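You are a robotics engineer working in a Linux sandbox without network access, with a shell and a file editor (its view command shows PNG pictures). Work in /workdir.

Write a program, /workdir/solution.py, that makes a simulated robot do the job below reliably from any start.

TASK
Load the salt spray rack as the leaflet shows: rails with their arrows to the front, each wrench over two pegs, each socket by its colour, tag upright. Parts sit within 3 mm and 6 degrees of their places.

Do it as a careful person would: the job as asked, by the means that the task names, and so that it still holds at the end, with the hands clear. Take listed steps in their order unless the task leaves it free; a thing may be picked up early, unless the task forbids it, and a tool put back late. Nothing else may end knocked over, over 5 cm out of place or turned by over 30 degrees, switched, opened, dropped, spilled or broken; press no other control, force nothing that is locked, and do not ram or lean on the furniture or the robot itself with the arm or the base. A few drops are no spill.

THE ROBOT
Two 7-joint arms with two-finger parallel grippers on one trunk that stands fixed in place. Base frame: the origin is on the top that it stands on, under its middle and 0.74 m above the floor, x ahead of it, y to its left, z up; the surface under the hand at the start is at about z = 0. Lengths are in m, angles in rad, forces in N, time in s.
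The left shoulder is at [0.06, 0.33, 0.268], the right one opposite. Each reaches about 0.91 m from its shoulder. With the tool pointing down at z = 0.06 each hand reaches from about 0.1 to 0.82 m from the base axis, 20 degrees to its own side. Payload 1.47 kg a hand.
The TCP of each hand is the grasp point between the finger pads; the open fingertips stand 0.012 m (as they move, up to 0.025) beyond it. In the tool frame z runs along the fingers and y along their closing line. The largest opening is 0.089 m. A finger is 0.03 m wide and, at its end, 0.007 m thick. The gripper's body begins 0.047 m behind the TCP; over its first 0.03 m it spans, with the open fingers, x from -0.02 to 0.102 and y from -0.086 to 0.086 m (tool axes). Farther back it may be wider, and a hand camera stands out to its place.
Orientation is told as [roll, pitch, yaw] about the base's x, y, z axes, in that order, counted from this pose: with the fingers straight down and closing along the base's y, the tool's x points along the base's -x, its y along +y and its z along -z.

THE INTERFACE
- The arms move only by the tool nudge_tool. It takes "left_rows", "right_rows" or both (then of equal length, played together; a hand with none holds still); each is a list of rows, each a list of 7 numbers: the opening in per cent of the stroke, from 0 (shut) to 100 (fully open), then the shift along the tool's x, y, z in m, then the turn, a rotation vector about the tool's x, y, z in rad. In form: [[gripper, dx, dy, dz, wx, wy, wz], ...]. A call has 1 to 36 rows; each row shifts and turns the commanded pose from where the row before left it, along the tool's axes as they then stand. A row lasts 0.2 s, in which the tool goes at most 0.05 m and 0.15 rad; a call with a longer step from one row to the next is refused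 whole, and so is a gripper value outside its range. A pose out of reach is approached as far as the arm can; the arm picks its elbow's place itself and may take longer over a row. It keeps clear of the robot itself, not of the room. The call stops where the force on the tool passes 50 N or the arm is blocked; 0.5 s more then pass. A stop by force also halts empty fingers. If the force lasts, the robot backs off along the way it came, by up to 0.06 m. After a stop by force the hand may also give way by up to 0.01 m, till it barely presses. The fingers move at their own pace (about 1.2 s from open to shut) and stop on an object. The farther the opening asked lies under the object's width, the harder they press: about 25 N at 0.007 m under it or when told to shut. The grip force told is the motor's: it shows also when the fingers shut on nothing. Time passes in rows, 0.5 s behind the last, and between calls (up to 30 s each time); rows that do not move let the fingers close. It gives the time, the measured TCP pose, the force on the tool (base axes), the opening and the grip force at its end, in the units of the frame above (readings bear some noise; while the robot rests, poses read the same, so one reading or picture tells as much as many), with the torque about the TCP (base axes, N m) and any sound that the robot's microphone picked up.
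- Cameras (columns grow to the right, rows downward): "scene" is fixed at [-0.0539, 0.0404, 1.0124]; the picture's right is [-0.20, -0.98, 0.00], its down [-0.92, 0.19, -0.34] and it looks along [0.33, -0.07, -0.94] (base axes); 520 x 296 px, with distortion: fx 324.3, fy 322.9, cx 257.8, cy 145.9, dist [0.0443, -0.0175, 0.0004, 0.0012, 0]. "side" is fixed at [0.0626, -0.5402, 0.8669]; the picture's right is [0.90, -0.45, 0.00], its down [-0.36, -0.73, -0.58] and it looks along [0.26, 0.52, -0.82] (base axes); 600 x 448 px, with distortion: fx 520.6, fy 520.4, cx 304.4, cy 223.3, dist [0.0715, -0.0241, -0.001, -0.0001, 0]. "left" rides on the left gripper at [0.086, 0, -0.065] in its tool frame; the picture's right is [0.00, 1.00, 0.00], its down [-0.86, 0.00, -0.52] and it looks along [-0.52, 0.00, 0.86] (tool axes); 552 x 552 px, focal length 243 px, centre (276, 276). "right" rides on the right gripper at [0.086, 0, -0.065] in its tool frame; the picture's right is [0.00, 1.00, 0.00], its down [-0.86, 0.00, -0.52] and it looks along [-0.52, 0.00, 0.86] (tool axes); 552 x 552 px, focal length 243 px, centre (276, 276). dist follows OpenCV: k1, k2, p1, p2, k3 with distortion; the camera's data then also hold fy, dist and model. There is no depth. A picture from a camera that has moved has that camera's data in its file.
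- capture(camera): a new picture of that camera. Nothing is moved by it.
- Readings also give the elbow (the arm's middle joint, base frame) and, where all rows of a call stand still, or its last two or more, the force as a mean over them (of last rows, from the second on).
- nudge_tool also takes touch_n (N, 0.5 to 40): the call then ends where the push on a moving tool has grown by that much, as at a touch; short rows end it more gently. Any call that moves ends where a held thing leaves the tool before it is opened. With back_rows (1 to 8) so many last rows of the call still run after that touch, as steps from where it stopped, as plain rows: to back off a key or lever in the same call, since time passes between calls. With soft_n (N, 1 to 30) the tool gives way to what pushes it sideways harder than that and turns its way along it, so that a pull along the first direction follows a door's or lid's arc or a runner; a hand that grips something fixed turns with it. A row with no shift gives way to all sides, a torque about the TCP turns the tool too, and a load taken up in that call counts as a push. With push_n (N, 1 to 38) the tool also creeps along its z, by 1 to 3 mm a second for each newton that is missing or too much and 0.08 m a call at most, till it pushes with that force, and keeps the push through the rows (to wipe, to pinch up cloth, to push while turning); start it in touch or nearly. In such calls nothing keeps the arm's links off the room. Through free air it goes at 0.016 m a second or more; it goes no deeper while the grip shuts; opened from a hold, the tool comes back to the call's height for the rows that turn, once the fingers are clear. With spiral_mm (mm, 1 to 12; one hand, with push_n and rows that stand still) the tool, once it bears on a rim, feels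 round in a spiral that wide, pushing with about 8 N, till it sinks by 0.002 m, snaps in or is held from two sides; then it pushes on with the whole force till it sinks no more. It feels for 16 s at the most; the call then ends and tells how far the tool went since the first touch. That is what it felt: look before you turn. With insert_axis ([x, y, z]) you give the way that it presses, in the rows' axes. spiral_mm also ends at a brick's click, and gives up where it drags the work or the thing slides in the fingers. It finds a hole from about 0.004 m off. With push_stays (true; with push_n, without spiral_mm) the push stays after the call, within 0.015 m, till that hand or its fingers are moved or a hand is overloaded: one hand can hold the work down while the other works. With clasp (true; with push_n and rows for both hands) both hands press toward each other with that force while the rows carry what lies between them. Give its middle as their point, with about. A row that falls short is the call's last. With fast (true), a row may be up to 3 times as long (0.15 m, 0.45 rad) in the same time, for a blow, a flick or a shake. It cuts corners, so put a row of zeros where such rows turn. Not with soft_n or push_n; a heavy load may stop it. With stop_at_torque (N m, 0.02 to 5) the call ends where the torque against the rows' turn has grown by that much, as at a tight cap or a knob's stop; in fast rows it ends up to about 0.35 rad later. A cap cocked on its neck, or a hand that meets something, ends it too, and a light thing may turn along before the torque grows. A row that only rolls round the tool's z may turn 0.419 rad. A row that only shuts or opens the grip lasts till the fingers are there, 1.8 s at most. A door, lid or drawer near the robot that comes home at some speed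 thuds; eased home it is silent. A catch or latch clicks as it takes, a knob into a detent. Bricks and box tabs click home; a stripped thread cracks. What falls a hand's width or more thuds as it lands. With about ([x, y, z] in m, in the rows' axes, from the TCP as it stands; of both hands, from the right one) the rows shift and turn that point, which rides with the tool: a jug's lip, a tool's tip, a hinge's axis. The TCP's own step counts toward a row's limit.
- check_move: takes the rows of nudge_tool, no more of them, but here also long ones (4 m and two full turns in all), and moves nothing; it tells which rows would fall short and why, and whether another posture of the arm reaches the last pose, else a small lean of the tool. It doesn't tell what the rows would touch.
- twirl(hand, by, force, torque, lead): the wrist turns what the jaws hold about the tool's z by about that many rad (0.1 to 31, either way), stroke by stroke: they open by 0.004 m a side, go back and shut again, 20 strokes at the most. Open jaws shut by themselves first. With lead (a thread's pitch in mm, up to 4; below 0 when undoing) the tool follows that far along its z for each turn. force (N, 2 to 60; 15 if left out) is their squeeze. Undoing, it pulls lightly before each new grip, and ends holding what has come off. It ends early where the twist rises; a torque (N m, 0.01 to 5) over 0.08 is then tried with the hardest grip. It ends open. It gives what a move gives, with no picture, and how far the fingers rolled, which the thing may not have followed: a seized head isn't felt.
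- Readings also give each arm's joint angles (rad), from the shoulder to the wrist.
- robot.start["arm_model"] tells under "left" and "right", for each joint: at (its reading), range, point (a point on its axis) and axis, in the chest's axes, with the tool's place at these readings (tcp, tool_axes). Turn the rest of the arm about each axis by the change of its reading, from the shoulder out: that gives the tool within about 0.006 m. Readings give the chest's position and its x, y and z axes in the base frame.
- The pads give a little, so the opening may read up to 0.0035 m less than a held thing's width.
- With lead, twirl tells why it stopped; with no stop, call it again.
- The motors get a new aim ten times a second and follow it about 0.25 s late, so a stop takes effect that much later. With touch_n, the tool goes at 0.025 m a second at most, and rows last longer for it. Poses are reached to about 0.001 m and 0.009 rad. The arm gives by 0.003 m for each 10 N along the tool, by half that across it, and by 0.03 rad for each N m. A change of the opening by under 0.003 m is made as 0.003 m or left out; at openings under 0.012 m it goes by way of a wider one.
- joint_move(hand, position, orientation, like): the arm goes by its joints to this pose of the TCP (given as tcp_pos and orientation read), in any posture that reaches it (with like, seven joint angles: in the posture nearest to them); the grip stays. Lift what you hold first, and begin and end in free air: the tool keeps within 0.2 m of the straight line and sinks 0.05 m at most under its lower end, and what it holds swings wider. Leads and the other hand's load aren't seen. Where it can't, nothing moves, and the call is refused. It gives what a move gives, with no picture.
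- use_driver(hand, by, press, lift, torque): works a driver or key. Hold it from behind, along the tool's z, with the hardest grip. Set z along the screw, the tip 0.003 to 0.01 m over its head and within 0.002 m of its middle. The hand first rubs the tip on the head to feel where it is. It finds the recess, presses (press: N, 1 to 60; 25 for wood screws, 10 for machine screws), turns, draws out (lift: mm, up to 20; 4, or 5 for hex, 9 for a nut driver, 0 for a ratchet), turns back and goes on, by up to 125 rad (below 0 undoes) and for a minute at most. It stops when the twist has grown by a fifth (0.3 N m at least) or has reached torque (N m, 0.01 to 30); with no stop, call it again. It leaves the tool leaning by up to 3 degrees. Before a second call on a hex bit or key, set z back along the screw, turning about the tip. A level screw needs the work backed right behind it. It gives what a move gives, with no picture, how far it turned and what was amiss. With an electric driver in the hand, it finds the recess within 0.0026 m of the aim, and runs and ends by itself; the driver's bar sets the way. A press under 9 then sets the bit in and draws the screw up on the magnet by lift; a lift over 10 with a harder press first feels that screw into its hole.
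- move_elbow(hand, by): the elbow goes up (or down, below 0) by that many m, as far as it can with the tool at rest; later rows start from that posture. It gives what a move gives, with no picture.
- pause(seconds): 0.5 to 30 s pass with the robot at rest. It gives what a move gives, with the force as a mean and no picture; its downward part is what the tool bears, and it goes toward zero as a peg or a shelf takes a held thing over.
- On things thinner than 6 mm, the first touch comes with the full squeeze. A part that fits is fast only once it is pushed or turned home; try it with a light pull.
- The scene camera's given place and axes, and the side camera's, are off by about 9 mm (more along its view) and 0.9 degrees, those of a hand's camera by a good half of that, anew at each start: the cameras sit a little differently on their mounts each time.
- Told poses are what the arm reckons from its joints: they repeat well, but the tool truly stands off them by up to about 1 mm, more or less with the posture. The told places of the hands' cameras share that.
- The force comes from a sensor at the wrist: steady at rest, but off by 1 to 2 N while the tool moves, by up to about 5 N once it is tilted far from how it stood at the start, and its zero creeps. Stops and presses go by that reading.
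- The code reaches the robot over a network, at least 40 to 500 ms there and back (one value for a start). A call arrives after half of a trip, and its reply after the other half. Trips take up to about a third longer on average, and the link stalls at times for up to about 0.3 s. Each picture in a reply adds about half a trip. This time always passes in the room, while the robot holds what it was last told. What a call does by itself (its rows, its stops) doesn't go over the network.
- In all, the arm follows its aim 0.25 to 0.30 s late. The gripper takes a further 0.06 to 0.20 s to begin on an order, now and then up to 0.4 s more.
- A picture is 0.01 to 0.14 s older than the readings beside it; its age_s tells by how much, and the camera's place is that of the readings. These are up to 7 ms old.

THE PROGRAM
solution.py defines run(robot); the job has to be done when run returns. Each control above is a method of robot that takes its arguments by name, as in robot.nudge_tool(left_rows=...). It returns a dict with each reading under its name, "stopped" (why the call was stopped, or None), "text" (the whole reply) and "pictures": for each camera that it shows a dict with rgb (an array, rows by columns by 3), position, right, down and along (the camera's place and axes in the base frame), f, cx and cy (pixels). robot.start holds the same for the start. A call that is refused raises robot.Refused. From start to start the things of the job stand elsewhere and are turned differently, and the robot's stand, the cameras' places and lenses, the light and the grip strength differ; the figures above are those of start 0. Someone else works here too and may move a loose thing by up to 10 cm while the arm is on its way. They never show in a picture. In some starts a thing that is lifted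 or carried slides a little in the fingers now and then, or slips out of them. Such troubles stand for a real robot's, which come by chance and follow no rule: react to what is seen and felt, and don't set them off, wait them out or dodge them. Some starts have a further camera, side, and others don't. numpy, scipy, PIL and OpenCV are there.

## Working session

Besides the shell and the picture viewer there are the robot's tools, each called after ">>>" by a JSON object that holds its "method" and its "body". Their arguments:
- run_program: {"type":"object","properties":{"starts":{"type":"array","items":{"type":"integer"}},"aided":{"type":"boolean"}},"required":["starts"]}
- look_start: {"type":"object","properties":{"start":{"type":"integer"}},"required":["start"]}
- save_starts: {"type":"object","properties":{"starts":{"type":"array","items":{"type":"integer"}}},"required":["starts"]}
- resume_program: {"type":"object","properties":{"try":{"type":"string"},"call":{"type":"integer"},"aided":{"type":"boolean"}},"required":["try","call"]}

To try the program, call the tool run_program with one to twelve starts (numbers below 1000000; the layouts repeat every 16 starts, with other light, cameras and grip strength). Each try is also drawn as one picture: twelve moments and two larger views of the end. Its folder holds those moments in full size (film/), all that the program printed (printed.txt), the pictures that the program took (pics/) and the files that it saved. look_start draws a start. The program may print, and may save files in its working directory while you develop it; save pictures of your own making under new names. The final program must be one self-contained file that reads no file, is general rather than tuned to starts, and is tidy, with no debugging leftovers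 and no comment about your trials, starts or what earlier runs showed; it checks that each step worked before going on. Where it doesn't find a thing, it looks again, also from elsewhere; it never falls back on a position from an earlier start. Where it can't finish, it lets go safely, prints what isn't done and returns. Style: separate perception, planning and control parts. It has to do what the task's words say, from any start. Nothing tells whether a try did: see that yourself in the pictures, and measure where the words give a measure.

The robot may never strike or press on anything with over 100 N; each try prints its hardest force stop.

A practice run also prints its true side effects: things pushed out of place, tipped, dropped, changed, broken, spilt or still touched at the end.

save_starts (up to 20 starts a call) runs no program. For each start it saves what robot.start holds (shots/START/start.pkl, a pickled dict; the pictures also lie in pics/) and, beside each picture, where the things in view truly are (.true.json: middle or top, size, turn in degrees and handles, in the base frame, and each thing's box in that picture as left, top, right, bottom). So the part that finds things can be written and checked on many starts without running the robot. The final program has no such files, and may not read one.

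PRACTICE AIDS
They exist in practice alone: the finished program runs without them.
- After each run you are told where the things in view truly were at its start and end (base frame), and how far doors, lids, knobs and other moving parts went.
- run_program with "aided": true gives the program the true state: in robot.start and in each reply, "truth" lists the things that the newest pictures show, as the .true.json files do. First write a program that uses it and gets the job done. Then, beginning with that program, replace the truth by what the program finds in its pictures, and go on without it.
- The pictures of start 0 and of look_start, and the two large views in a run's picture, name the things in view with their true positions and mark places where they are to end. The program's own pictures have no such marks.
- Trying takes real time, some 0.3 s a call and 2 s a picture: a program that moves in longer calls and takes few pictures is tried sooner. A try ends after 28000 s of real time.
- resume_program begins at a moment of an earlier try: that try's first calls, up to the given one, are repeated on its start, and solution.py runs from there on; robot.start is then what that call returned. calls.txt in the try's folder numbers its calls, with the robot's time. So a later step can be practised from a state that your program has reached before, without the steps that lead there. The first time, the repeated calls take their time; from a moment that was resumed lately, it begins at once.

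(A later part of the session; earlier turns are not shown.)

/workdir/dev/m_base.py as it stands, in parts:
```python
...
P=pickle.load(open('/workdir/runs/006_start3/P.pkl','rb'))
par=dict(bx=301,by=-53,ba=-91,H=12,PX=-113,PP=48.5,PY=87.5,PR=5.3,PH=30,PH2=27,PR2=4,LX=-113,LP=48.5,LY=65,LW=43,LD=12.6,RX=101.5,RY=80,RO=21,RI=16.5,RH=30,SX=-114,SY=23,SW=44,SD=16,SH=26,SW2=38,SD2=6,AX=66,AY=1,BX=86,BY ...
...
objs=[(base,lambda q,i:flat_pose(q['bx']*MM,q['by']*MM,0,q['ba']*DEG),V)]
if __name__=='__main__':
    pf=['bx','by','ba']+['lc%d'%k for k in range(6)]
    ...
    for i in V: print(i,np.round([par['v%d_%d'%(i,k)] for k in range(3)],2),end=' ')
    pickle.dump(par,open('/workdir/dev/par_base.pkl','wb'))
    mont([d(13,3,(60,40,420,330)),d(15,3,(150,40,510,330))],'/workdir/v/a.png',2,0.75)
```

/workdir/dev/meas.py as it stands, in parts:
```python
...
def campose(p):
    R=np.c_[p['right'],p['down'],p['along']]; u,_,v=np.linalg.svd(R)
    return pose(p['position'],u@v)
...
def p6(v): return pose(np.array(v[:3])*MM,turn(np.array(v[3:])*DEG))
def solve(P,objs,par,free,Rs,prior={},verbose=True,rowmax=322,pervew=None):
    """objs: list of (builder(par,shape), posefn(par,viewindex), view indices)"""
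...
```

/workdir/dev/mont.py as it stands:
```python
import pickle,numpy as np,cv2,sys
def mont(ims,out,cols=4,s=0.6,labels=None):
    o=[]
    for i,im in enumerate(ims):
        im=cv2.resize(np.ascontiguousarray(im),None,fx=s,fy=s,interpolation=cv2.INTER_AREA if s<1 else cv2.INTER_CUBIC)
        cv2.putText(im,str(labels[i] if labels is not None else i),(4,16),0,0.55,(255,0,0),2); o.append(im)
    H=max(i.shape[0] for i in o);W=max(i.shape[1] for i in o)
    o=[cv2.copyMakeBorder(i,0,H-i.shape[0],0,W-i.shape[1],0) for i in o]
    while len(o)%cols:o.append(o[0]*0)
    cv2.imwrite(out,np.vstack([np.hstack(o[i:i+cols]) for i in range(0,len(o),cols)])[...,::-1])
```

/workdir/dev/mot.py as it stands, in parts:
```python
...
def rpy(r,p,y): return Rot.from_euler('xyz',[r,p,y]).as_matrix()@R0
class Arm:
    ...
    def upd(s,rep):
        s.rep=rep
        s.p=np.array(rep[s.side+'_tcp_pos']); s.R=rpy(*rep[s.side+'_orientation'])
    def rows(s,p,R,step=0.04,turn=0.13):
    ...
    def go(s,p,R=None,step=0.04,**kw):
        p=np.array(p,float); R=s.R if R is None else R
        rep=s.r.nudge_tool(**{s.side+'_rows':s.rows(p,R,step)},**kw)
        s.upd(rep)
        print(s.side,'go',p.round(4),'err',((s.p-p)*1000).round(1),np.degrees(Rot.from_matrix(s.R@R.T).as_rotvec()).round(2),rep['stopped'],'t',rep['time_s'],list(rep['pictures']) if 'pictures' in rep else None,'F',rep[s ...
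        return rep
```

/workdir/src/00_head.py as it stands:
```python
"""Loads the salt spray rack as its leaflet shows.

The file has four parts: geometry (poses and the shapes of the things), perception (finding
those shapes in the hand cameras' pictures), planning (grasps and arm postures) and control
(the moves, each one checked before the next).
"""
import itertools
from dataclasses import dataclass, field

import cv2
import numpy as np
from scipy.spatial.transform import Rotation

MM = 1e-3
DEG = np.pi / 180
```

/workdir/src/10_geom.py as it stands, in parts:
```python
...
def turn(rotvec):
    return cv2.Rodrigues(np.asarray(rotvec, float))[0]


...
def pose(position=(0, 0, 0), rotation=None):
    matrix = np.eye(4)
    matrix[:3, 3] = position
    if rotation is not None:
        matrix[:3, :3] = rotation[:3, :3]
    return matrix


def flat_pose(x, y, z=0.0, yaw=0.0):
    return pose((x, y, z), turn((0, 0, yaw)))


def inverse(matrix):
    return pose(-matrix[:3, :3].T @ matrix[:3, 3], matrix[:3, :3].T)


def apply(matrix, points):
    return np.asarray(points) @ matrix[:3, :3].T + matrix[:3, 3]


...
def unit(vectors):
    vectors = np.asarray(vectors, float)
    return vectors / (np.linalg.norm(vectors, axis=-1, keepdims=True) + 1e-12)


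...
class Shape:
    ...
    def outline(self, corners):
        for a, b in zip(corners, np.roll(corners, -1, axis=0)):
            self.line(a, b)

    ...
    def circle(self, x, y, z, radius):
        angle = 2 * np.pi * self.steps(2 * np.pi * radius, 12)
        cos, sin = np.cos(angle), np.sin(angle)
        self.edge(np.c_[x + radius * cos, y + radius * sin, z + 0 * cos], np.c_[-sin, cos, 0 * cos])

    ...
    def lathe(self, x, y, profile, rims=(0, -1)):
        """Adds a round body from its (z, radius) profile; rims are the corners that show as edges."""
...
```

View /workdir/v/a.png

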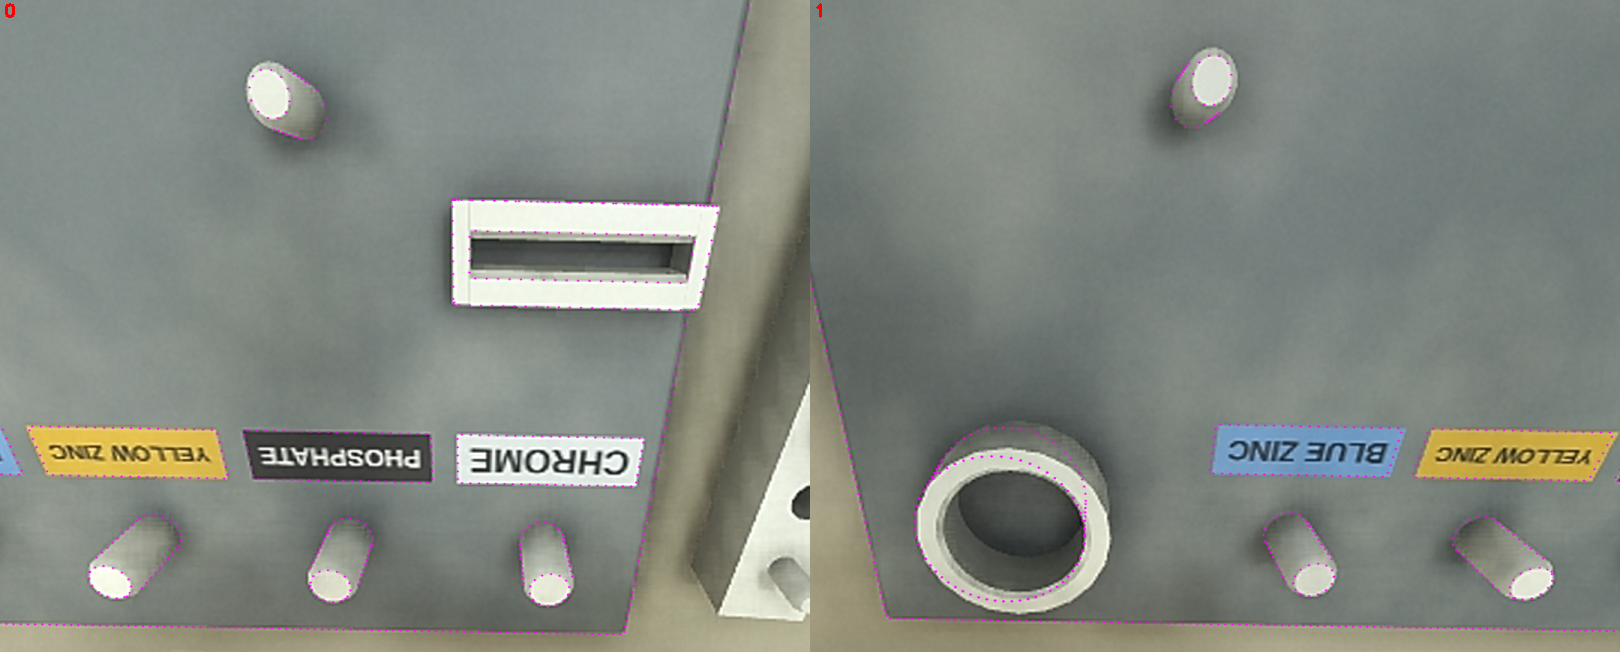

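```bash
cd /workdir/dev; cat > m_all.py <<'E'
from m_base import *
par.update(pickle.load(open('par_base.pkl','rb')))
par.update(PP=48,LP=48,PX=-112,LX=-112,PY=85,RX=103,RY=79,RO=21.5,RI=17.2,RH=31,W=274.5,D=231,lc2=6.5)
def rail(q,s):
    h=q['Rh']; s.box(0,0,0,h,22,140)
    for i in range(4):
        s.lathe(0,q['Ry%d'%i],[(h,q['Rr%d'%i]),(q['Rt']-2,q['Rr%d'%i]),(q['Rt'],q['Rq%d'%i])])
    for g in (-1,1): s.circle(0,g*q['Rhy']+q['Rh0'],h,q['Rhr'])
    s.outline([(0,q['Ra0'],h),(q['Raw'],q['Ra1'],h),(-q['Raw'],q['Ra1'],h)])
par.update(Rh=21,Rt=36,Rhy=36.3,Rh0=0,Rhr=4.5,Ra0=-7.5,Ra1=7,Raw=7)
for i,(y,r) in enumerate(((54.6,3.2),(18.2,4.3),(-18.2,5.4),(-54.6,6.5))): par['Ry%d'%i]=y;par['Rr%d'%i]=r;par['Rq%d'%i]=r-1
def socket(q,s):
    s.lathe(0,0,[(0,q['Kr0']),(q['Kz0'],q['Kr0']),(q['Kz1'],q['Kr1']),(q['Kz2'],q['Kr1'])])
    a=np.arange(6)*np.pi/3
    s.outline(np.c_[q['Kh']*np.cos(a),q['Kh']*np.sin(a),a*0+q['Kz3']])
par.update(Kr0=11.5,Kz0=13,Kz1=19,Kr1=13,Kz2=37.5,Kz3=38,Kh=11)
def tube(q,s):
    s.lathe(0,0,[(0,q['Tr']),(q['Th'],q['Tr'])]); s.circle(0,0,q['Th'],q['Ti'])
    for k in range(6): s.circle(0,0,q['Tz']+k*q['Tp'],q['Tr']+.1)
par.update(Tr=15,Th=75,Ti=12,Tz=12,Tp=10)
def funnel(q,s):
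    s.lathe(0,0,[(0,q['Fr0']),(q['Fz0'],q['Fr0']),(q['Fz1'],q['Fr1']),(q['Fh'],q['Fr1'])]); s.circle(0,0,q['Fh'],q['Fi'])
par.update(Fr0=11,Fz0=14,Fz1=36,Fr1=28,Fh=46,Fi=25.5)
def tag(q,s):
    s.box(0,0,6,52,36,4)
def tagh(q,s):
    s.box(0,0,0,q['Gz'],52,36); s.box(0,0,q['Gz'],18,q['Gw'],q['Gd'])
par.update(Gz=5,Gw=44,Gd=15)
def holder(q,s):
    s.lathe(0,0,[(0,26),(q['Oz'],26)]); s.lathe(0,0,[(q['Oz'],q['Or']),(24,q['Or'])]); s.circle(0,0,24,q['Oi'])
par.update(Oz=4,Or=16,Oi=12)
def put(n,b,x,y,a,V,rot=True):
    par.update({n+'x':x,n+'y':y,n+'a':a}); objs.append((b,lambda q,i:flat_pose(q[n+'x']*MM,q[n+'y']*MM,0,q[n+'a']*DEG),V))
    pf.extend([n+'x',n+'y']+([n+'a'] if rot else []))
pf=['bx','by','ba']+['lc%d'%k for k in range(6)]
put('r1',rail,336,120,-95,[0,13,18,19,20,21,22,32])
put('r2',rail,406,211,-89,[19,20,21,22,23,24,25])
put('s1',socket,158,189,-107,[30,31,32,33,34,36,37])
put('s2',socket,221,189,-107,[18,30,31,32,33,36,37])
put('s3',socket,223.5,128,-112,[18,19,20,30,31,32,35,36,37])
put('s4',socket,149,57,-82,[30,31,33,34,35,36,37])
put('t',tube,90,157,0,[31,32,33,35,36,37],False)
put('f',funnel,489,374,0,[24,25,27,28],False)
put('g',tag,451,271,-108,[22,23,24,25,27])
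put('h',tagh,451,271,-108,[22,23,24,25,27])
put('o',holder,315,285,0,[18,21,22,23,31],False)
if __name__=='__main__':
    from ortho import ortho
    p=P[22]; C=campose(p)@p6([par['lc%d'%k] for k in range(6)]); r=C[:3,:3]@[(235/1.4-276)/p['f'],(103/1.4-276)/p['f'],1]; X=C[:3,3]+r*(0.024-C[2,3])/r[2]; par['ox'],par['oy']=X[:2]*1000; print(X)
    sh=[k for k in par if k[0].isupper() and k not in ('PP','LP')]
    pr={};vv=[]
    for i in range(38):
        for k in range(3): n='v%d_%d'%(i,k); par[n]=0; pr[n]=(0,0.1); vv.append(n)
    solve(P,objs,par,pf,[5,4,3],verbose=False)
    solve(P,objs,par,sh+pf,[5,4,3],verbose=False)
    d=solve(P,objs,par,sh+pf+vv,[3,2,2,1.5],pr)
    pickle.dump(par,open('/workdir/dev/par_all.pkl','wb'))
    mont([d(15,3,(0,150,240,330)),d(24,3,(50,20,290,350)),d(35,3,(0,50,240,230)),d(33,3,(230,150,552,380)),d(31,3,(60,130,340,350)),d(27,3,(150,200,390,380))],'/workdir/v/a.png',3,0.6)
E
time python3 m_all.py
```

```text
[0.3123384 0.2681936 0.024    ]
R 3 n 24595 med 0.189
R 2 n 24503 med 0.165
R 2 n 24512 med 0.159
R 1.5 n 24331 med 0.155
H=13.33(0.03) PX=-112.46(0.02) PY=85.19(0.03) PR=5.51(0.01) PH=34.21(0.05) PH2=31.98(0.21) PR2=4.35(0.02) LX=-112.35(0.03) LY=63.56(0.02) LW=42.11(0.05) LD=12.12(0.02) RX=98.37(0.06) RY=77.45(0.05) RO=19.99(0.04) RI=18.85(0.05) RH=33.11(0.09) SX=-113.58(0.03) SY=20.10(0.02) SW=43.88(0.05) SD=16.15(0.03) SH=25.89(0.04) SW2=38.12(0.08) SD2=7.29(0.04) AX=65.17(0.03) AY=-0.47(0.02) BX=85.15(0.03) BY=-70.60(0.03) QR=4.00(0.01) QH=30.08(0.05) QH2=27.93(0.22) QR2=2.86(0.02) X0=-0.34(0.03) W=275.32(0.04) D=231.82(0.04) Rh=22.09(0.02) Rt=36.09(0.03) Rhy=36.44(0.03) Rh0=0.09(0.03) Rhr=4.43(0.02) Ra0=-7.74(0.13) Ra1=7.45(0.04) Raw=7.23(0.06) Ry0=54.74(0.04) Rr0=3.36(0.03) Rq0=2.20(0.04) Ry1=18.29(0.03) Rr1=4.43(0.02) Rq1=3.27(0.03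) Ry2=-18.14(0.02) Rr2=5.49(0.02) Rq2=4.32(0.02) Ry3=-54.57(0.02) Rr3=6.55(0.02) Rq3=5.36(0.02) Kr0=11.32(0.02) Kz0=4.45(0.79) Kz1=13.08(0.76) Kr1=12.02(0.01) Kz2=37.82(0.04) Kz3=37.86(0.04) Kh=10.69(0.01) Tr=15.08(0.01) Th=75.03(0.05) Ti=11.84(0.02) Tz=10.12(0.08) Tp=11.12(0.02) Fr0=9.60(0.10) Fz0=6.28(0.68) Fz1=34.59(0.37) Fr1=28.04(0.03) Fh=46.27(0.09) Fi=25.43(0.03) Gz=5.66(0.06) Gw=43.89(0.06) Gd=15.98(0.07) Oz=4.90(0.04) Or=16.01(0.01) Oi=11.86(0.02) bx=301.13(0.02) by=-53.56(0.02) ba=-90.96(0.01) lc0=4.07(0.02) lc1=-0.50(0.03) lc2=3.95(0.02) lc3=0.07(0.01) lc4=0.11(0.01) lc5=-0.31(0.00) r1x=335.92(0.02) r1y=119.64(0.02) r1a=-94.78(0.01) r2x=406.17(0.03) r2y=211.11(0.02) r2a=-89.46(0.01) s1x=157.77(0.03) s1y=188.48(0.03) s1a=-77.19(0.35) s2x=221.46(0.03) s2y=188.60(0.03) s2a=-136.82(0.35) s3x=223.45(0.02) s3y=127.35(0.02) s3a=-141.49(0.30) s4x=148.59(0.03) s4y=56.11(0.04) s4a=-52.57(0.45) tx=89.28(0.03) ty=156.37(0.03) fx=488.92(0.07) fy=374.20(0.04) gx=451.47(0.04) gy=270.94(0.03) ga=-107.48(0.14) hx=451.58(0.04) hy=271.04(0.03) ha=-108.02(0.06) ox=309.95(0.02) oy=265.08(0.02)
real	0m39.082s
user	0m42.585s
sys	0m0.882s
```

View /workdir/v/a.png

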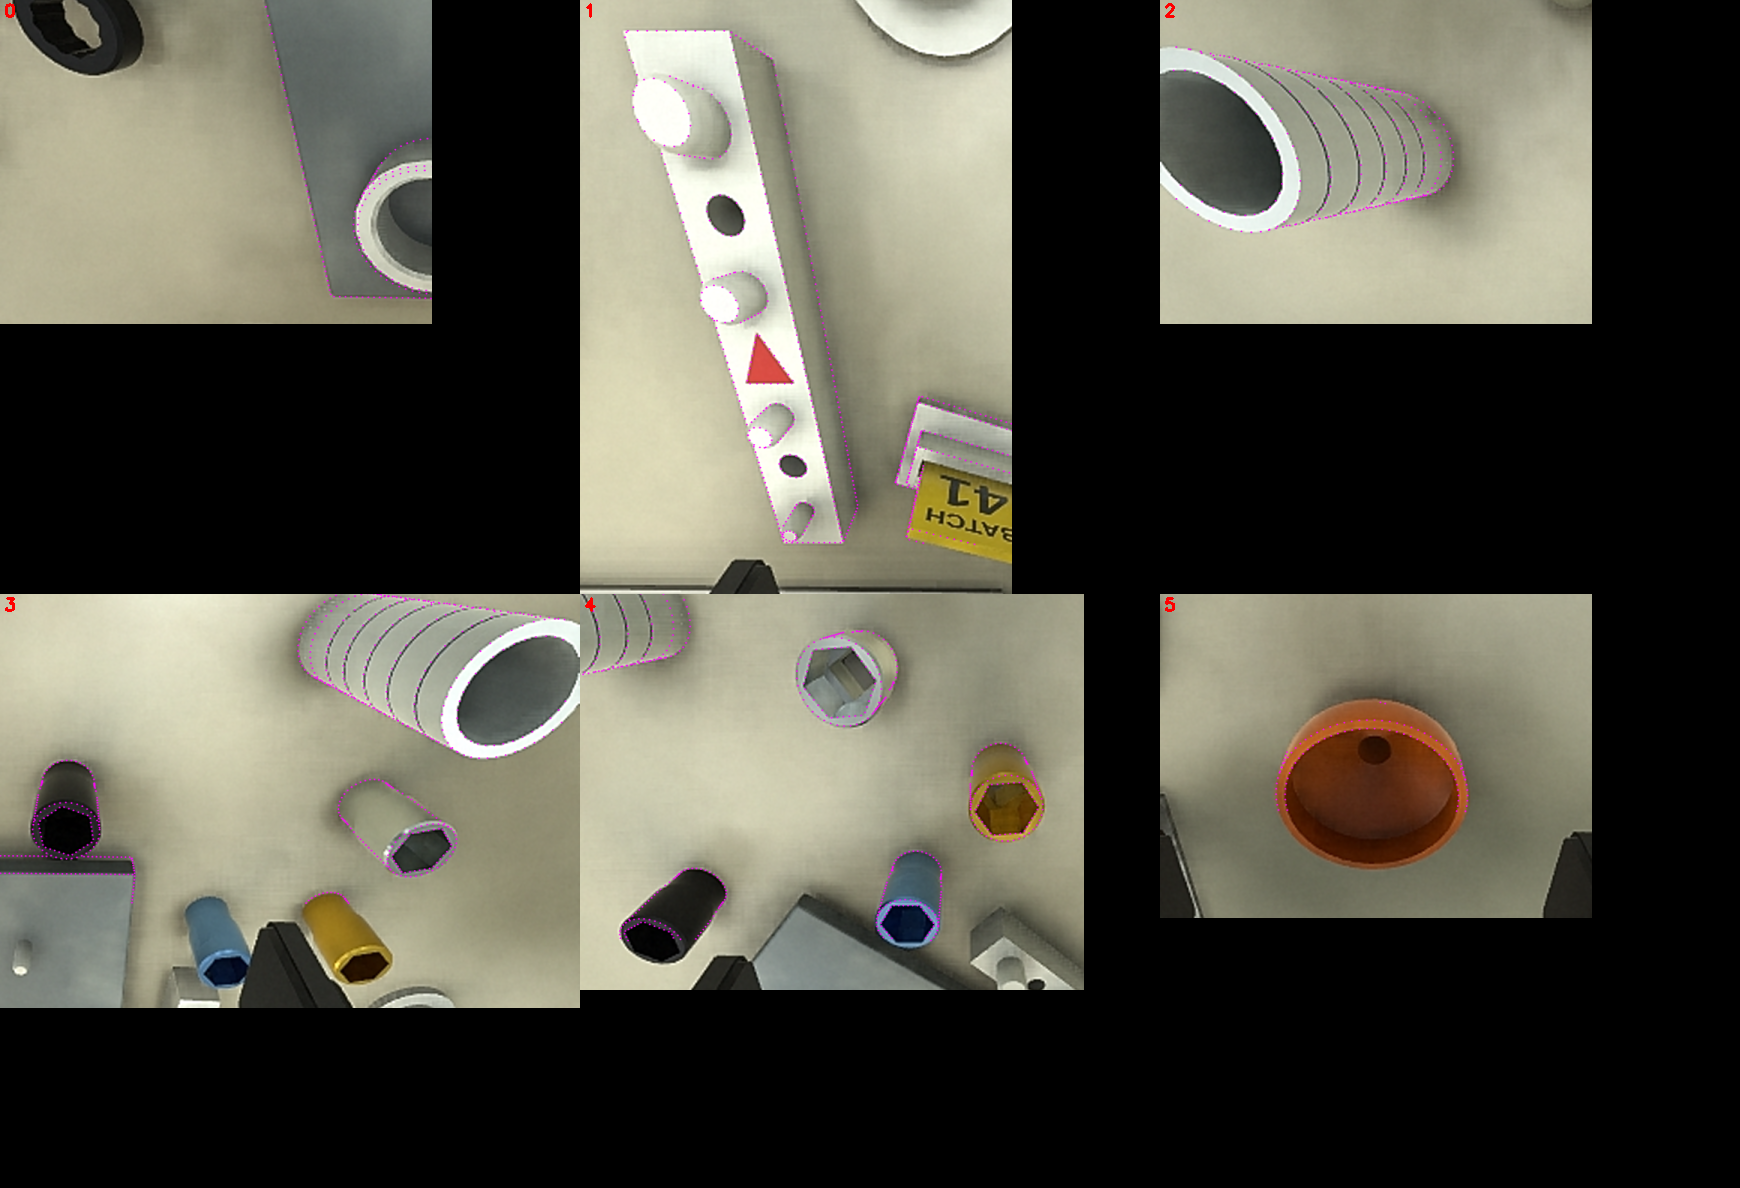

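```bash
cd /workdir/dev; cat > m_ring.py <<'E'
from meas import *
P=pickle.load(open('/workdir/runs/006_start3/P.pkl','rb'))
par=pickle.load(open('par_all.pkl','rb'))
def ring(q,s):
    s.lathe(q['RX'],q['RY'],[(14,q['RO']),(q['RH'],q['RO'])]); s.circle(q['RX'],q['RY'],q['RH'],q['RI'])
objs=[(ring,lambda q,i:flat_pose(q['bx']*MM,q['by']*MM,0,q['ba']*DEG),[0,1,2,3,14,15])]
for rh in (28,30,32):
    par.update(RX=100,RY=79.5,RO=21.5,RI=16.8,RH=rh)
    solve(P,objs,par,['RX','RY','RH'],[6,5,4],verbose=False)
    d=solve(P,objs,par,['RX','RY','RH','RO','RI'],[3,2,1.5])
mont([d(15,4),d(14,4),d(2,8)],'/workdir/v/a.png',3,1)
E
python3 m_ring.py; cd ..; cat > dev/kin0.py <<'E'
import pickle,numpy as np
exec(open('/workdir/src/00_head.py').read()); exec(open('/workdir/src/10_geom.py').read())
np.set_printoptions(precision=4,suppress=True)
for s in (0,3,13):
  d=pickle.load(open(f'/workdir/shots/{s}/start.pkl','rb'))
  for side in ('left','right'):
    m=d['arm_model'][side]; q0=np.array(m['at']); pts=np.array(m['point']); ax=unit(m['axis'])
    T=np.eye(4); out=[]
    for i in range(7):
        out.append((apply(T,pts[i]),T[:3,:3]@ax[i]))
        R=turn(-q0[i]*ax[i]); T=T@pose(pts[i]-R@pts[i],R)
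    Tt=T@pose(m['tcp'],np.array(m['tool_axes']).T)
    print(s,side,' '.join(str(p)+str(a.round(2)) for p,a in out) if s==0 else '',Tt[:3].T.ravel())
    pic=d['pictures'][side]; C=pose(pic['position'],np.c_[pic['right'],pic['down'],pic['along']])
    Tw=pose(d[side+'_tcp_pos'],Rotation.from_euler('xyz',d[side+'_orientation']).as_matrix()@np.diag([-1,1,-1.]))
    print('   mount',(inverse(Tw)@C)[:3].T.ravel(),pic['f'], np.array(m['tcp'])+d['chest position']-d[side+'_tcp_pos'])
E
python3 dev/kin0.py
```

```text
R 3 n 1026 med 0.222
R 2 n 1025 med 0.217
R 1.5 n 1013 med 0.2
RX=97.97(0.04) RY=78.30(0.03) RH=30.13(0.05) RO=20.96(0.02) RI=16.65(0.03)
R 3 n 1026 med 0.221
R 2 n 1025 med 0.217
R 1.5 n 1014 med 0.199
RX=97.97(0.04) RY=78.30(0.03) RH=30.13(0.05) RO=20.96(0.02) RI=16.64(0.03)
R 3 n 1026 med 0.221
R 2 n 1025 med 0.218
R 1.5 n 1014 med 0.199
RX=97.96(0.04) RY=78.30(0.03) RH=30.13(0.05) RO=20.96(0.02) RI=16.65(0.03)
0 left [0.06 0.33 0.  ][ 0.  0. -1.] [0.06 0.33 0.  ][0. 1. 0.] [0.06  0.33  0.293][ 0. -0. -1.] [0.1125 0.33   0.293 ][-0.  1.  0.] [0.035  0.33   0.6356][-0.  0. -1.] [0.035  0.33   0.6356][-0.  1.  0.] [-0.041   0.3299  0.7327][ 0.  0. -1.] [-1.      0.     -0.     -0.     -1.     -0.0001 -0.     -0.0001  1.
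 -0.0409  0.3299  0.8825]
   mount [-0.0005  1.     -0.0009 -0.8552 -0.0008 -0.5182 -0.5182  0.0005  0.8552
  0.0867  0.0001 -0.0649] 243.2 [ 0.0001 -0.0001 -0.0001]
0 right [ 0.06 -0.33  0.  ][0. 0. 1.] [ 0.06 -0.33  0.  ][0. 1. 0.] [ 0.0599 -0.3299  0.293 ][0. 0. 1.] [ 0.1124 -0.33    0.2931][ 0.  1. -0.] [ 0.035  -0.33    0.6356][0. 0. 1.] [ 0.035  -0.33    0.6356][ 0.  1. -0.] [-0.0409 -0.33    0.7326][-0. -0.  1.] [-1.      0.0004 -0.     -0.0004 -1.     -0.     -0.     -0.      1.
 -0.0409 -0.33    0.8824]
   mount [ 0.0005  1.      0.0009 -0.855   0.0008 -0.5186 -0.5186 -0.0005  0.855
  0.0869  0.0003 -0.065 ] 243.2 [-0.0001 -0.0001 -0.0001]
3 left  [-1.     -0.0001  0.      0.0001 -1.     -0.      0.     -0.      1.
 -0.041   0.3298  0.8823]
   mount [ 0.0006  1.     -0.0014 -0.8555 -0.0002 -0.5177 -0.5177  0.0014  0.8555
  0.0868 -0.0004 -0.0647] 243.2 [ 0.0002 -0.0003  0.    ]
3 right  [-1.     -0.0001  0.      0.0001 -1.      0.0001  0.      0.0001  1.
 -0.0409 -0.33    0.8824]
   mount [-0.      1.     -0.0021 -0.8562 -0.001  -0.5166 -0.5166  0.0019  0.8562
  0.0868 -0.0004 -0.0654] 243.2 [ 0.0001 -0.0003  0.0002]
13 left  [-1.     -0.     -0.0001  0.     -1.      0.     -0.0001  0.      1.
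 -0.0411  0.33    0.8823]
   mount [-0.0001  1.     -0.0004 -0.8558 -0.0003 -0.5172 -0.5172  0.0003  0.8558
  0.0864  0.0004 -0.0647] 243.2 [ 0.     -0.0003  0.0001]
13 right  [-1.     -0.0003 -0.0001  0.0003 -1.      0.      0.      0.      1.
 -0.041  -0.3301  0.8824]
   mount [-0.001   1.     -0.0014 -0.8555 -0.0015 -0.5176 -0.5176  0.0007  0.8555
  0.0866  0.0009 -0.065 ] 243.2 [-0.0003  0.0002  0.0001]
```

View /workdir/v/a.png

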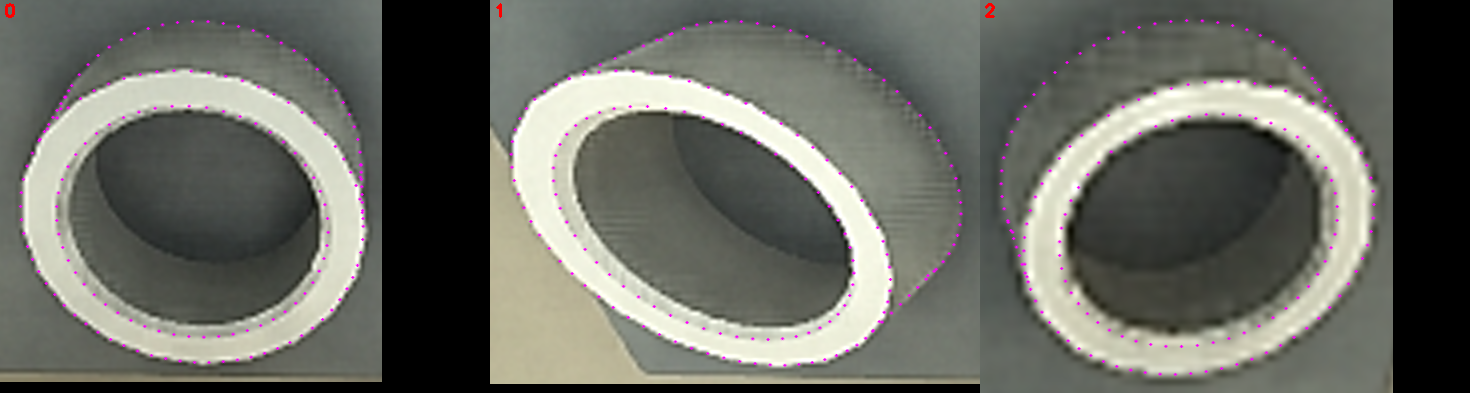

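```bash
cd /workdir; cat dev/mot.py > solution.py; cat >> solution.py <<'E'
def run(robot):
    L=Arm(robot,'left'); Rr=Arm(robot,'right')
    spots=[('f0',0.176,0.334,0.055),('f8',0.188,0.296,0.055),('f2',0.207,0.279,0.055),('t12',0.162,0.267,0.07),('t8',0.051,0.192,0.07),('t0',-0.008,0.149,0.07),('s10',0.139,0.235,0.04),('s0',0.055,0.114,0.04),('t6',0.113,0.016,0.07),('f15',0.089,0.095,0.055)]
    def survey(A,pitches):
        A.upd(robot.pause(seconds=0.5))
        for n,x,y,z in spots:
            for pitch in pitches:
                s=''
                for yaw in np.radians(np.arange(-180,180,30)):
                    R=Rot.from_euler('z',yaw).as_matrix()@rpy(0,pitch,0)
                    t=robot.check_move(**{A.side+'_rows':A.rows(np.array([x,y,z]),R,0.1,0.3)})['text']
                    s+='#' if 'every row' in t else '+' if 'another posture' in t else '.'
                print(A.side,n,'%5.2f'%pitch,s)
    Rr.go([0.35,-0.55,0.35]); L.go([0.3,0.2,0.2])
    survey(L,(0,0.5,-0.5))
    L.go([0.4,0.4,0.35]);L.go([0.2,0.75,0.35],rpy(0,0,1.2));r=L.go([0.0,0.8,0.35],rpy(0,0,1.6)); print(r['left_joint angles'])
    Rr.go([0.35,-0.2,0.3]);Rr.go([0.3,0.05,0.2],rpy(0,0,0.5))
    survey(Rr,(0,))
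E
```

```text
(no output)
```

>>> {"method": "run_program", "body": {"starts": [3]}}

```text
start 3: the program ran to its end; ended at 54 s after 489 calls; force stops 0; side effects: none; picture: runs/008_start3/film.png
truly, at the start (base frame, m): rack base middle [0.301, -0.053, 0.017], turned -91.0 degrees; peg rail middle [0.336, 0.12, 0.018], turned -95.0 degrees; peg rail middle [0.406, 0.211, 0.018], turned -89.0 degrees; silver ring wrench middle [0.266, -0.33, 0.017], turned 12.0 degrees; silver test socket middle [0.158, 0.189, 0.019], turned -107.0 degrees; black ring wrench middle [0.249, -0.252, 0.017], turned 12.0 degrees; black test socket middle [0.149, 0.057, 0.019], turned -82.0 degrees; gold ring wrench middle [0.275, -0.369, 0.017], turned 12.0 degrees; gold test socket middle [0.221, 0.189, 0.019], turned -107.0 degrees; blue ring wrench middle [0.257, -0.291, 0.017], turned 12.0 degrees; blue test socket middle [0.223, 0.128, 0.019], turned -112.0 degrees; collector tube middle [0.09, 0.157, 0.038], turned -93.0 degrees; fog funnel middle [0.489, 0.374, 0.023], turned 177.0 degrees; batch tag middle [0.451, 0.271, 0.029], turned -108.0 degrees; leaflet middle [0.615, 0.073, 0.133], turned -90.0 degrees; immersion heater middle [0.403, -0.5, 0.08], turned -90.0 degrees
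truly, at the end (base frame, m): rack base middle [0.301, -0.053, 0.017], turned -91.0 degrees; peg rail middle [0.336, 0.12, 0.018], turned -95.0 degrees; peg rail middle [0.406, 0.211, 0.018], turned -89.0 degrees; silver ring wrench middle [0.266, -0.33, 0.017], turned 12.0 degrees; silver test socket middle [0.158, 0.189, 0.019], turned -107.0 degrees; black ring wrench middle [0.249, -0.252, 0.017], turned 12.0 degrees; black test socket middle [0.149, 0.057, 0.019], turned -82.0 degrees; gold ring wrench middle [0.275, -0.369, 0.017], turned 12.0 degrees; gold test socket middle [0.221, 0.189, 0.019], turned -107.0 degrees; blue ring wrench middle [0.257, -0.291, 0.017], turned 12.0 degrees; blue test socket middle [0.223, 0.128, 0.019], turned -112.0 degrees; collector tube middle [0.09, 0.157, 0.038], turned -93.0 degrees; fog funnel middle [0.489, 0.374, 0.023], turned 177.0 degrees; batch tag middle [0.451, 0.271, 0.029], turned -108.0 degrees; funnel holder middle [0.31, 0.265, 0.012], turned -90.0 degrees; leaflet middle [0.615, 0.073, 0.133], turned -90.0 degrees
right go [ 0.35 -0.55  0.35] err [-0.1 -1.  -0.1] [ 0.23 -0.17 -0.11] None t 2.2 [] F [0.0, 0.0, 0.1]
left go [0.3 0.2 0.2] err [-0.2 -0.1 -0.3] [-0.   -0.06  0.  ] None t 4.0 [] F [0.2, 0.1, 0.0]
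left f0  0.00 ............
left f0  0.50 ............
left f0 -0.50 ++..........
left f8  0.00 ++..+..+..++
left f8  0.50 ....####....
left f8 -0.50 ++........##
left f2  0.00 ++.++..+.+++
left f2  0.50 ...######...
left f2 -0.50 +++......###
left t12  0.00 ............
left t12  0.50 ....###.....
left t12 -0.50 ..........##
left t8  0.00 .+...+.+++++
left t8  0.50 .#####......
left t8 -0.50 .......#####
left t0  0.00 +#++########
left t0  0.50 ++..###+..++
left t0 -0.50 ++...###..##
left s10  0.00 .........+++
left s10  0.50 ...###......
left s10 -0.50 .........###
left s0  0.00 ++##########
left s0  0.50 +..#####+..+
left s0 -0.50 +++..+#..###
left t6  0.00 ++##########
left t6  0.50 .+++########
left t6 -0.50 +++###..####
left f15  0.00 ++##########
left f15  0.50 +.######++.+
left f15 -0.50 ++++.##..###
left go [0.4  0.4  0.35] err [-0.3  0.7 -0.5] [-0.06 -0.   -0.  ] None t 34.9 [] F [0.1, -0.2, -0.2]
left go [0.2  0.75 0.35] err [-0.3  0.5  0.9] [ 0.11 -0.04  0.06] None t 37.7 [] F [0.1, 0.3, -0.3]
left go [0.   0.8  0.35] err [ 5.3 -3.1  1.3] [ 1.19  0.88 -1.48] None t 39.6 [] F [8.0, -13.5, 1.0]
[0.103, -0.723, -1.253, 1.695, -0.705, 1.669, -2.714]
right go [ 0.35 -0.2   0.3 ] err [-0.4  0.9 -1.1] [-0.29  0.17  0.11] None t 42.0 [] F [0.0, -0.4, 0.1]
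right go [0.3  0.05 0.2 ] err [ 0.8 -0.2  0.5] [-0.21  0.15 -0.23] None t 44.0 [] F [0.1, -0.1, 0.1]
right f0  0.00 ............
right f8  0.00 ++..+..#..++
right f2  0.00 +#.##..#.#++
right t12  0.00 ............
right t8  0.00 ............
right t0  0.00 +##########+
right s10  0.00 ............
right s0  0.00 +##########+
right t6  0.00 +##########+
right f15  0.00 +#########++
```

```bash
cd /workdir; cat > dev/snap.py <<'E'
P=[]
def snap(robot,A,tag=''):
    r=robot.pause(seconds=0.5)
    c=robot.capture(camera=A.side); p=dict(c['pictures'][A.side]); p['side']=A.side; p['tag']=tag
    p['rep']={k:v for k,v in r.items() if k not in('text','pictures')}
    P.append(p); return r
def look(robot,A,t,yaw,z,back=0.04,pitch=0,tag=''):
    R=Rot.from_euler('z',yaw).as_matrix()@rpy(0,pitch,0)
    A.go(np.array([t[0]+back*np.cos(yaw),t[1]+back*np.sin(yaw),z]),R); snap(robot,A,tag)
E
cat dev/mot.py dev/snap.py > solution.py; cat >> solution.py <<'E'
def run(robot):
    L=Arm(robot,'left'); Rr=Arm(robot,'right')
    L.go([0.33,0.42,0.3]); Rr.go([0.4,-0.33,0.3]); Rr.go([0.33,-0.1,0.2])
    B=(0.229,-0.024)
    for yaw,z,pitch in ((0,0.17,0),(0.8,0.12,0),(1.5,0.12,0),(2.3,0.12,0),(1.0,0.15,0.4),(0,0.1,-0.4)): look(robot,Rr,B,yaw,z,0.04,pitch,'base')
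    Rr.go([0.40,-0.13,0.16],rpy(0,-0.9,0))
    for y in (-0.13,-0.10): 
        Rr.go([0.52,y,0.136],touch_n=3); snap(robot,Rr,'leaf')
    Rr.go([0.38,-0.2,0.18]); Rr.go([0.34,-0.32,0.2],rpy(0,0,0))
    W=(0.34,-0.319)
    look(robot,Rr,W,0,0.12,0.04,0,'wr')
    for y in (-0.279,-0.345):
        for x in (0.34,0.46): look(robot,Rr,(x,y),0,0.052,0,0,'wr')
    look(robot,Rr,(0.32,-0.31),0,0.07,0,-0.5,'wr')
    Rr.go([0.34,-0.29,0.2]); look(robot,Rr,W,0.8,0.17,0.04,0,'wr'); look(robot,Rr,W,1.57,0.14,0.06,0,'wr')
    for x in (0.27,0.41): look(robot,Rr,(x,-0.24),1.57,0.06,0,0,'wr')
    Rr.go([0.34,-0.25,0.25]); Rr.go([0.34,-0.1,0.25],rpy(0,0,1.2))
    # profiles
    look(robot,Rr,(0.30,0.13),1.57,0.10,0,-0.3,'prof')
    look(robot,Rr,(0.22,0.1),1.9,0.09,0,-0.7,'prof')
    look(robot,Rr,(0.24,0.2),2.0,0.09,0,-0.8,'prof')
    look(robot,Rr,(0.42,0.22),1.9,0.11,0,-0.5,'prof')
    Rr.go([0.3,0,0.25]); Rr.go([0.3,-0.12,0.22],rpy(0,0,1.57)); 
    R=Rot.from_euler('z',1.57).as_matrix()@rpy(0,-1.0,0)
    Rr.go([0.3,-0.04,0.31],R)
    L.go([0.3,0.3,0.25]); L.go([0.3,0.09,0.2],rpy(0,0,1.57))
    for g in (100,60,30,10,0):
        L.grip=g; robot.nudge_tool(left_rows=[[g,0,0,0,0,0,0]]); snap(robot,Rr,'finger%d'%g); snap(robot,L,'own%d'%g)
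    L.go([0.3,0.12,0.2],rpy(0,0,0)); snap(robot,Rr,'fside')
    pickle.dump(P,open('P.pkl','wb'))
E
```

```text
(no output)
```

>>> {"method": "run_program", "body": {"starts": [0]}}

```text
start 0: the program ran to its end; ended at 152 s after 108 calls; force stops 0; side effects: none; picture: runs/009_start0/film.png
truly, at the start (base frame, m): rack base middle [0.229, -0.024, 0.017], turned -179.0 degrees; peg rail middle [0.336, 0.132, 0.018], turned -92.0 degrees; peg rail middle [0.341, 0.196, 0.018], turned -104.0 degrees; silver ring wrench middle [0.339, -0.339, 0.017], turned -2.0 degrees; silver test socket middle [0.055, 0.114, 0.019], turned -63.0 degrees; black ring wrench middle [0.342, -0.259, 0.017], turned -2.0 degrees; black test socket middle [0.227, 0.13, 0.019], turned -79.0 degrees; gold ring wrench middle [0.337, -0.379, 0.017], turned -2.0 degrees; gold test socket middle [0.148, 0.152, 0.019], turned -110.0 degrees; blue ring wrench middle [0.341, -0.299, 0.017], turned -2.0 degrees; blue test socket middle [0.197, 0.223, 0.019], turned -86.0 degrees; collector tube middle [-0.008, 0.149, 0.038], turned 13.0 degrees; fog funnel middle [0.176, 0.334, 0.023], turned -152.0 degrees; batch tag middle [0.4, 0.287, 0.029], turned -77.0 degrees; immersion heater middle [0.353, -0.5, 0.08], turned -90.0 degrees; wrench rest middle [0.34, -0.319, 0.007], turned -92.0 degrees
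truly, at the end (base frame, m): rack base middle [0.229, -0.024, 0.017], turned -179.0 degrees; peg rail middle [0.336, 0.132, 0.018], turned -92.0 degrees; peg rail middle [0.341, 0.196, 0.018], turned -104.0 degrees; silver ring wrench middle [0.339, -0.339, 0.017], turned -2.0 degrees; silver test socket middle [0.055, 0.114, 0.019], turned -63.0 degrees; black ring wrench middle [0.342, -0.259, 0.017], turned -2.0 degrees; black test socket middle [0.227, 0.13, 0.019], turned -79.0 degrees; gold ring wrench middle [0.337, -0.379, 0.017], turned -2.0 degrees; gold test socket middle [0.148, 0.152, 0.019], turned -110.0 degrees; blue ring wrench middle [0.341, -0.299, 0.017], turned -2.0 degrees; blue test socket middle [0.197, 0.223, 0.019], turned -86.0 degrees; collector tube middle [-0.008, 0.149, 0.038], turned 13.0 degrees; fog funnel middle [0.176, 0.334, 0.023], turned -152.0 degrees; batch tag middle [0.4, 0.287, 0.029], turned -77.0 degrees; funnel holder middle [0.26, 0.265, 0.012], turned -90.0 degrees; tag holder middle [0.4, 0.287, 0.009], turned -77.0 degrees
[] F [-1.2, -0.3, 0.2]
right go [ 0.34 -0.32  0.2 ] err [ 0.1 -0.4  0.2] [-0.   -0.23 -0.11] None t 50.4 [] F [0.0, -0.1, 0.1]
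right go [ 0.38  -0.319  0.12 ] err [ 0.1 -0.7 -0.2] [-0.17  0.4   0.  ] None t 52.2 [] F [0.3, 0.1, 0.2]
right go [ 0.34  -0.279  0.052] err [-0.6  0.7  0. ] [-0.29 -0.    0.11] None t 55.5 [] F [-0.1, 0.3, 0.4]
right go [ 0.46  -0.279  0.052] err [-0.1 -0.5 -0.4] [ 0.   -0.11  0.06] None t 59.0 [] F [0.0, -0.1, 0.1]
right go [ 0.34  -0.345  0.052] err [-1.   0.1  0.2] [ 0.29 -0.29  0.  ] None t 62.5 [] F [-0.2, 0.1, 0.1]
right go [ 0.46  -0.345  0.052] err [ 1.  -0.6 -0.9] [0.  0.4 0. ] None t 65.9 [] F [0.1, -0.1, 0.2]
right go [ 0.32 -0.31  0.07] err [ 4.9 -1.3 -0.9] [-0.2   1.15 -0.11] None t 70.6 [] F [-0.7, -0.2, 0.1]
right go [ 0.34 -0.29  0.2 ] err [ 0.  -0.2  0.1] [-0.05 -0.11 -0.03] None t 74.3 [] F [-0.7, -0.2, 0.2]
right go [ 0.3679 -0.2903  0.17  ] err [0.6 0.1 0.2] [0.36 0.05 0.06] None t 76.8 [] F [-0.3, 0.0, 0.0]
right go [ 0.34  -0.259  0.14 ] err [ 0.1 -0.4 -0.5] [-0.17  0.11 -0.06] None t 80.8 [] F [-0.1, -0.1, 0.2]
right go [ 0.27 -0.24  0.06] err [-0.7 -0.1  0.2] [-0.17  0.11 -0.17] None t 84.2 [] F [0.1, -0.4, 0.1]
right go [ 0.41 -0.24  0.06] err [ 1.2  1.  -0.6] [0.11 0.23 0.23] None t 87.6 [] F [-0.1, 0.0, -0.1]
right go [ 0.34 -0.25  0.25] err [-1.6 -0.3  1. ] [ 0.06 -0.52  0.06] None t 91.7 [] F [-0.2, -0.4, 0.3]
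right go [ 0.34 -0.1   0.25] err [-0.3  0.4 -1.2] [-0.12  0.17 -0.17] None t 93.3 [] F [0.0, -0.3, 0.1]
right go [0.3  0.13 0.1 ] err [0.5 0.6 1. ] [ 0.11 -0.   -0.06] None t 95.7 [] F [-0.3, -0.6, 0.3]
right go [0.22 0.1  0.09] err [-0.5 -0.4  0.3] [ 0.06 -0.17  0.2 ] None t 99.2 [] F [-0.5, -0.3, 0.6]
right go [0.24 0.2  0.09] err [ 1.2  0.1 -1. ] [-0.29  0.35 -0.12] None t 102.5 [] F [0.0, -0.4, 0.6]
right go [0.42 0.22 0.11] err [-19.9  -3.1  -1.2] [1.85 0.43 0.4 ] None t 106.5 [] F [-0.1, -0.4, 0.2]
right go [0.3  0.   0.25] err [ 0.  -0.5 -0.9] [ 0.21 -0.08  0.03] None t 111.0 [] F [0.0, -0.5, 0.4]
right go [ 0.3  -0.12  0.22] err [0.9 0.1 0.7] [0.11 0.11 0.06] None t 112.8 [] F [-0.1, 0.1, 0.1]
right go [ 0.3  -0.04  0.31] err [-0.2  0.4  0.1] [-0.4  -0.16  0.22] None t 115.3 [] F [-1.0, -0.8, 0.7]
left go [0.3  0.3  0.25] err [ 0.6  0.  -0.3] [0.23 0.   0.  ] None t 117.1 [] F [0.1, 0.0, 0.1]
left go [0.3  0.09 0.2 ] err [0.  0.1 1.4] [-0.29  0.29  0.29] None t 120.6 [] F [-0.1, 0.0, 0.1]
left go [0.3  0.12 0.2 ] err [0.9 0.2 0.3] [-0.23  0.   -0.46] None t 149.9 [] F [-0.1, -0.2, -0.2]
```

```bash
cd /workdir; python3 -c "
import sys;sys.path.insert(0,'dev')
from mont import *
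P=pickle.load(open('runs/009_start0/P.pkl','rb'))
mont([p['rgb'] for p in P],'v/a.png',7,0.4,['%d %s'%(i,p['tag']) for i,p in enumerate(P)])
for i,p in enumerate(P): print(i,p['rep']['right_joint angles'],p['rep']['left_finger_gap'],end=';')
"
```

```text
0 [-0.848, 0.778, 1.963, 2.431, -0.771, 1.194, -1.553] 0.0889;1 [-0.583, 0.878, 1.73, 2.414, -0.969, 1.161, -2.182] 0.0889;2 [-0.497, 0.984, 1.751, 2.414, -1.044, 1.251, -2.754] 0.0889;3 [-0.141, 2.051, 2.056, 2.416, -1.569, 2.238, -3.063] 0.0889;4 [-0.07, 1.628, 1.925, 1.932, -1.133, 2.164, -2.103] 0.0889;5 [-0.422, 1.609, 1.834, 2.62, -1.707, 1.957, -1.03] 0.0889;6 [-1.012, 1.511, 1.644, 2.604, -2.374, 1.581, -1.545] 0.0889;7 [-0.887, 1.503, 1.644, 2.546, -2.365, 1.634, -1.503] 0.0889;8 [-2.094, -0.332, 1.946, 2.21, -2.733, -0.853, -0.408] 0.0889;9 [-2.054, -0.344, 2.066, 2.407, -2.625, -0.63, -0.393] 0.0889;10 [-2.379, -0.675, 2.246, 1.946, -2.44, -0.86, -0.511] 0.0889;11 [-2.293, -0.333, 2.066, 2.417, -2.625, -0.632, -0.635] 0.0889;12 [-2.541, -0.682, 2.243, 1.944, -2.44, -0.869, -0.675] 0.0889;13 [-0.747, -0.471, 0.396, 3.166, -1.408, -0.335, -2.011] 0.0889;14 [-1.677, -0.353, 1.566, 2.189, -2.712, -1.002, -1.154] 0.0889;15 [-1.485, -0.333, 1.522, 2.311, -2.712, -0.895, -1.812] 0.0889;16 [-1.319, -0.297, 1.534, 2.608, -2.615, -0.614, -1.799] 0.0889;17 [-2.068, -0.63, 2.047, 2.131, -2.368, -0.853, -2.073] 0.0889;18 [-1.424, -0.901, 1.976, 1.731, -1.904, -1.093, -1.44] 0.0889;19 [-1.496, -0.623, 2.183, 2.332, -1.456, -1.073, -2.457] 0.0889;20 [-1.665, -0.871, 2.353, 1.857, -1.422, -1.183, -2.276] 0.0889;21 [-2.142, -1.332, 2.197, 0.52, -1.705, -1.375, -1.398] 0.0889;22 [-0.492, -0.246, 0.637, 2.449, -1.848, -1.216, -2.154] 0.0889;23 [-0.492, -0.246, 0.637, 2.449, -1.848, -1.216, -2.154] 0.0889;24 [-0.492, -0.246, 0.637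, 2.449, -1.848, -1.216, -2.154] 0.0526;25 [-0.492, -0.246, 0.637, 2.449, -1.848, -1.216, -2.154] 0.0526;26 [-0.492, -0.246, 0.637, 2.449, -1.848, -1.216, -2.154] 0.0269;27 [-0.492, -0.246, 0.637, 2.449, -1.848, -1.216, -2.154] 0.0269;28 [-0.492, -0.246, 0.637, 2.449, -1.848, -1.216, -2.154] 0.0082;29 [-0.492, -0.246, 0.637, 2.449, -1.848, -1.216, -2.154] 0.0082;30 [-0.492, -0.246, 0.637, 2.449, -1.848, -1.216, -2.154] 0.0;31 [-0.492, -0.246, 0.637, 2.449, -1.848, -1.216, -2.154] 0.0;32 [-0.492, -0.246, 0.637, 2.449, -1.848, -1.216, -2.154] 0.0;
```

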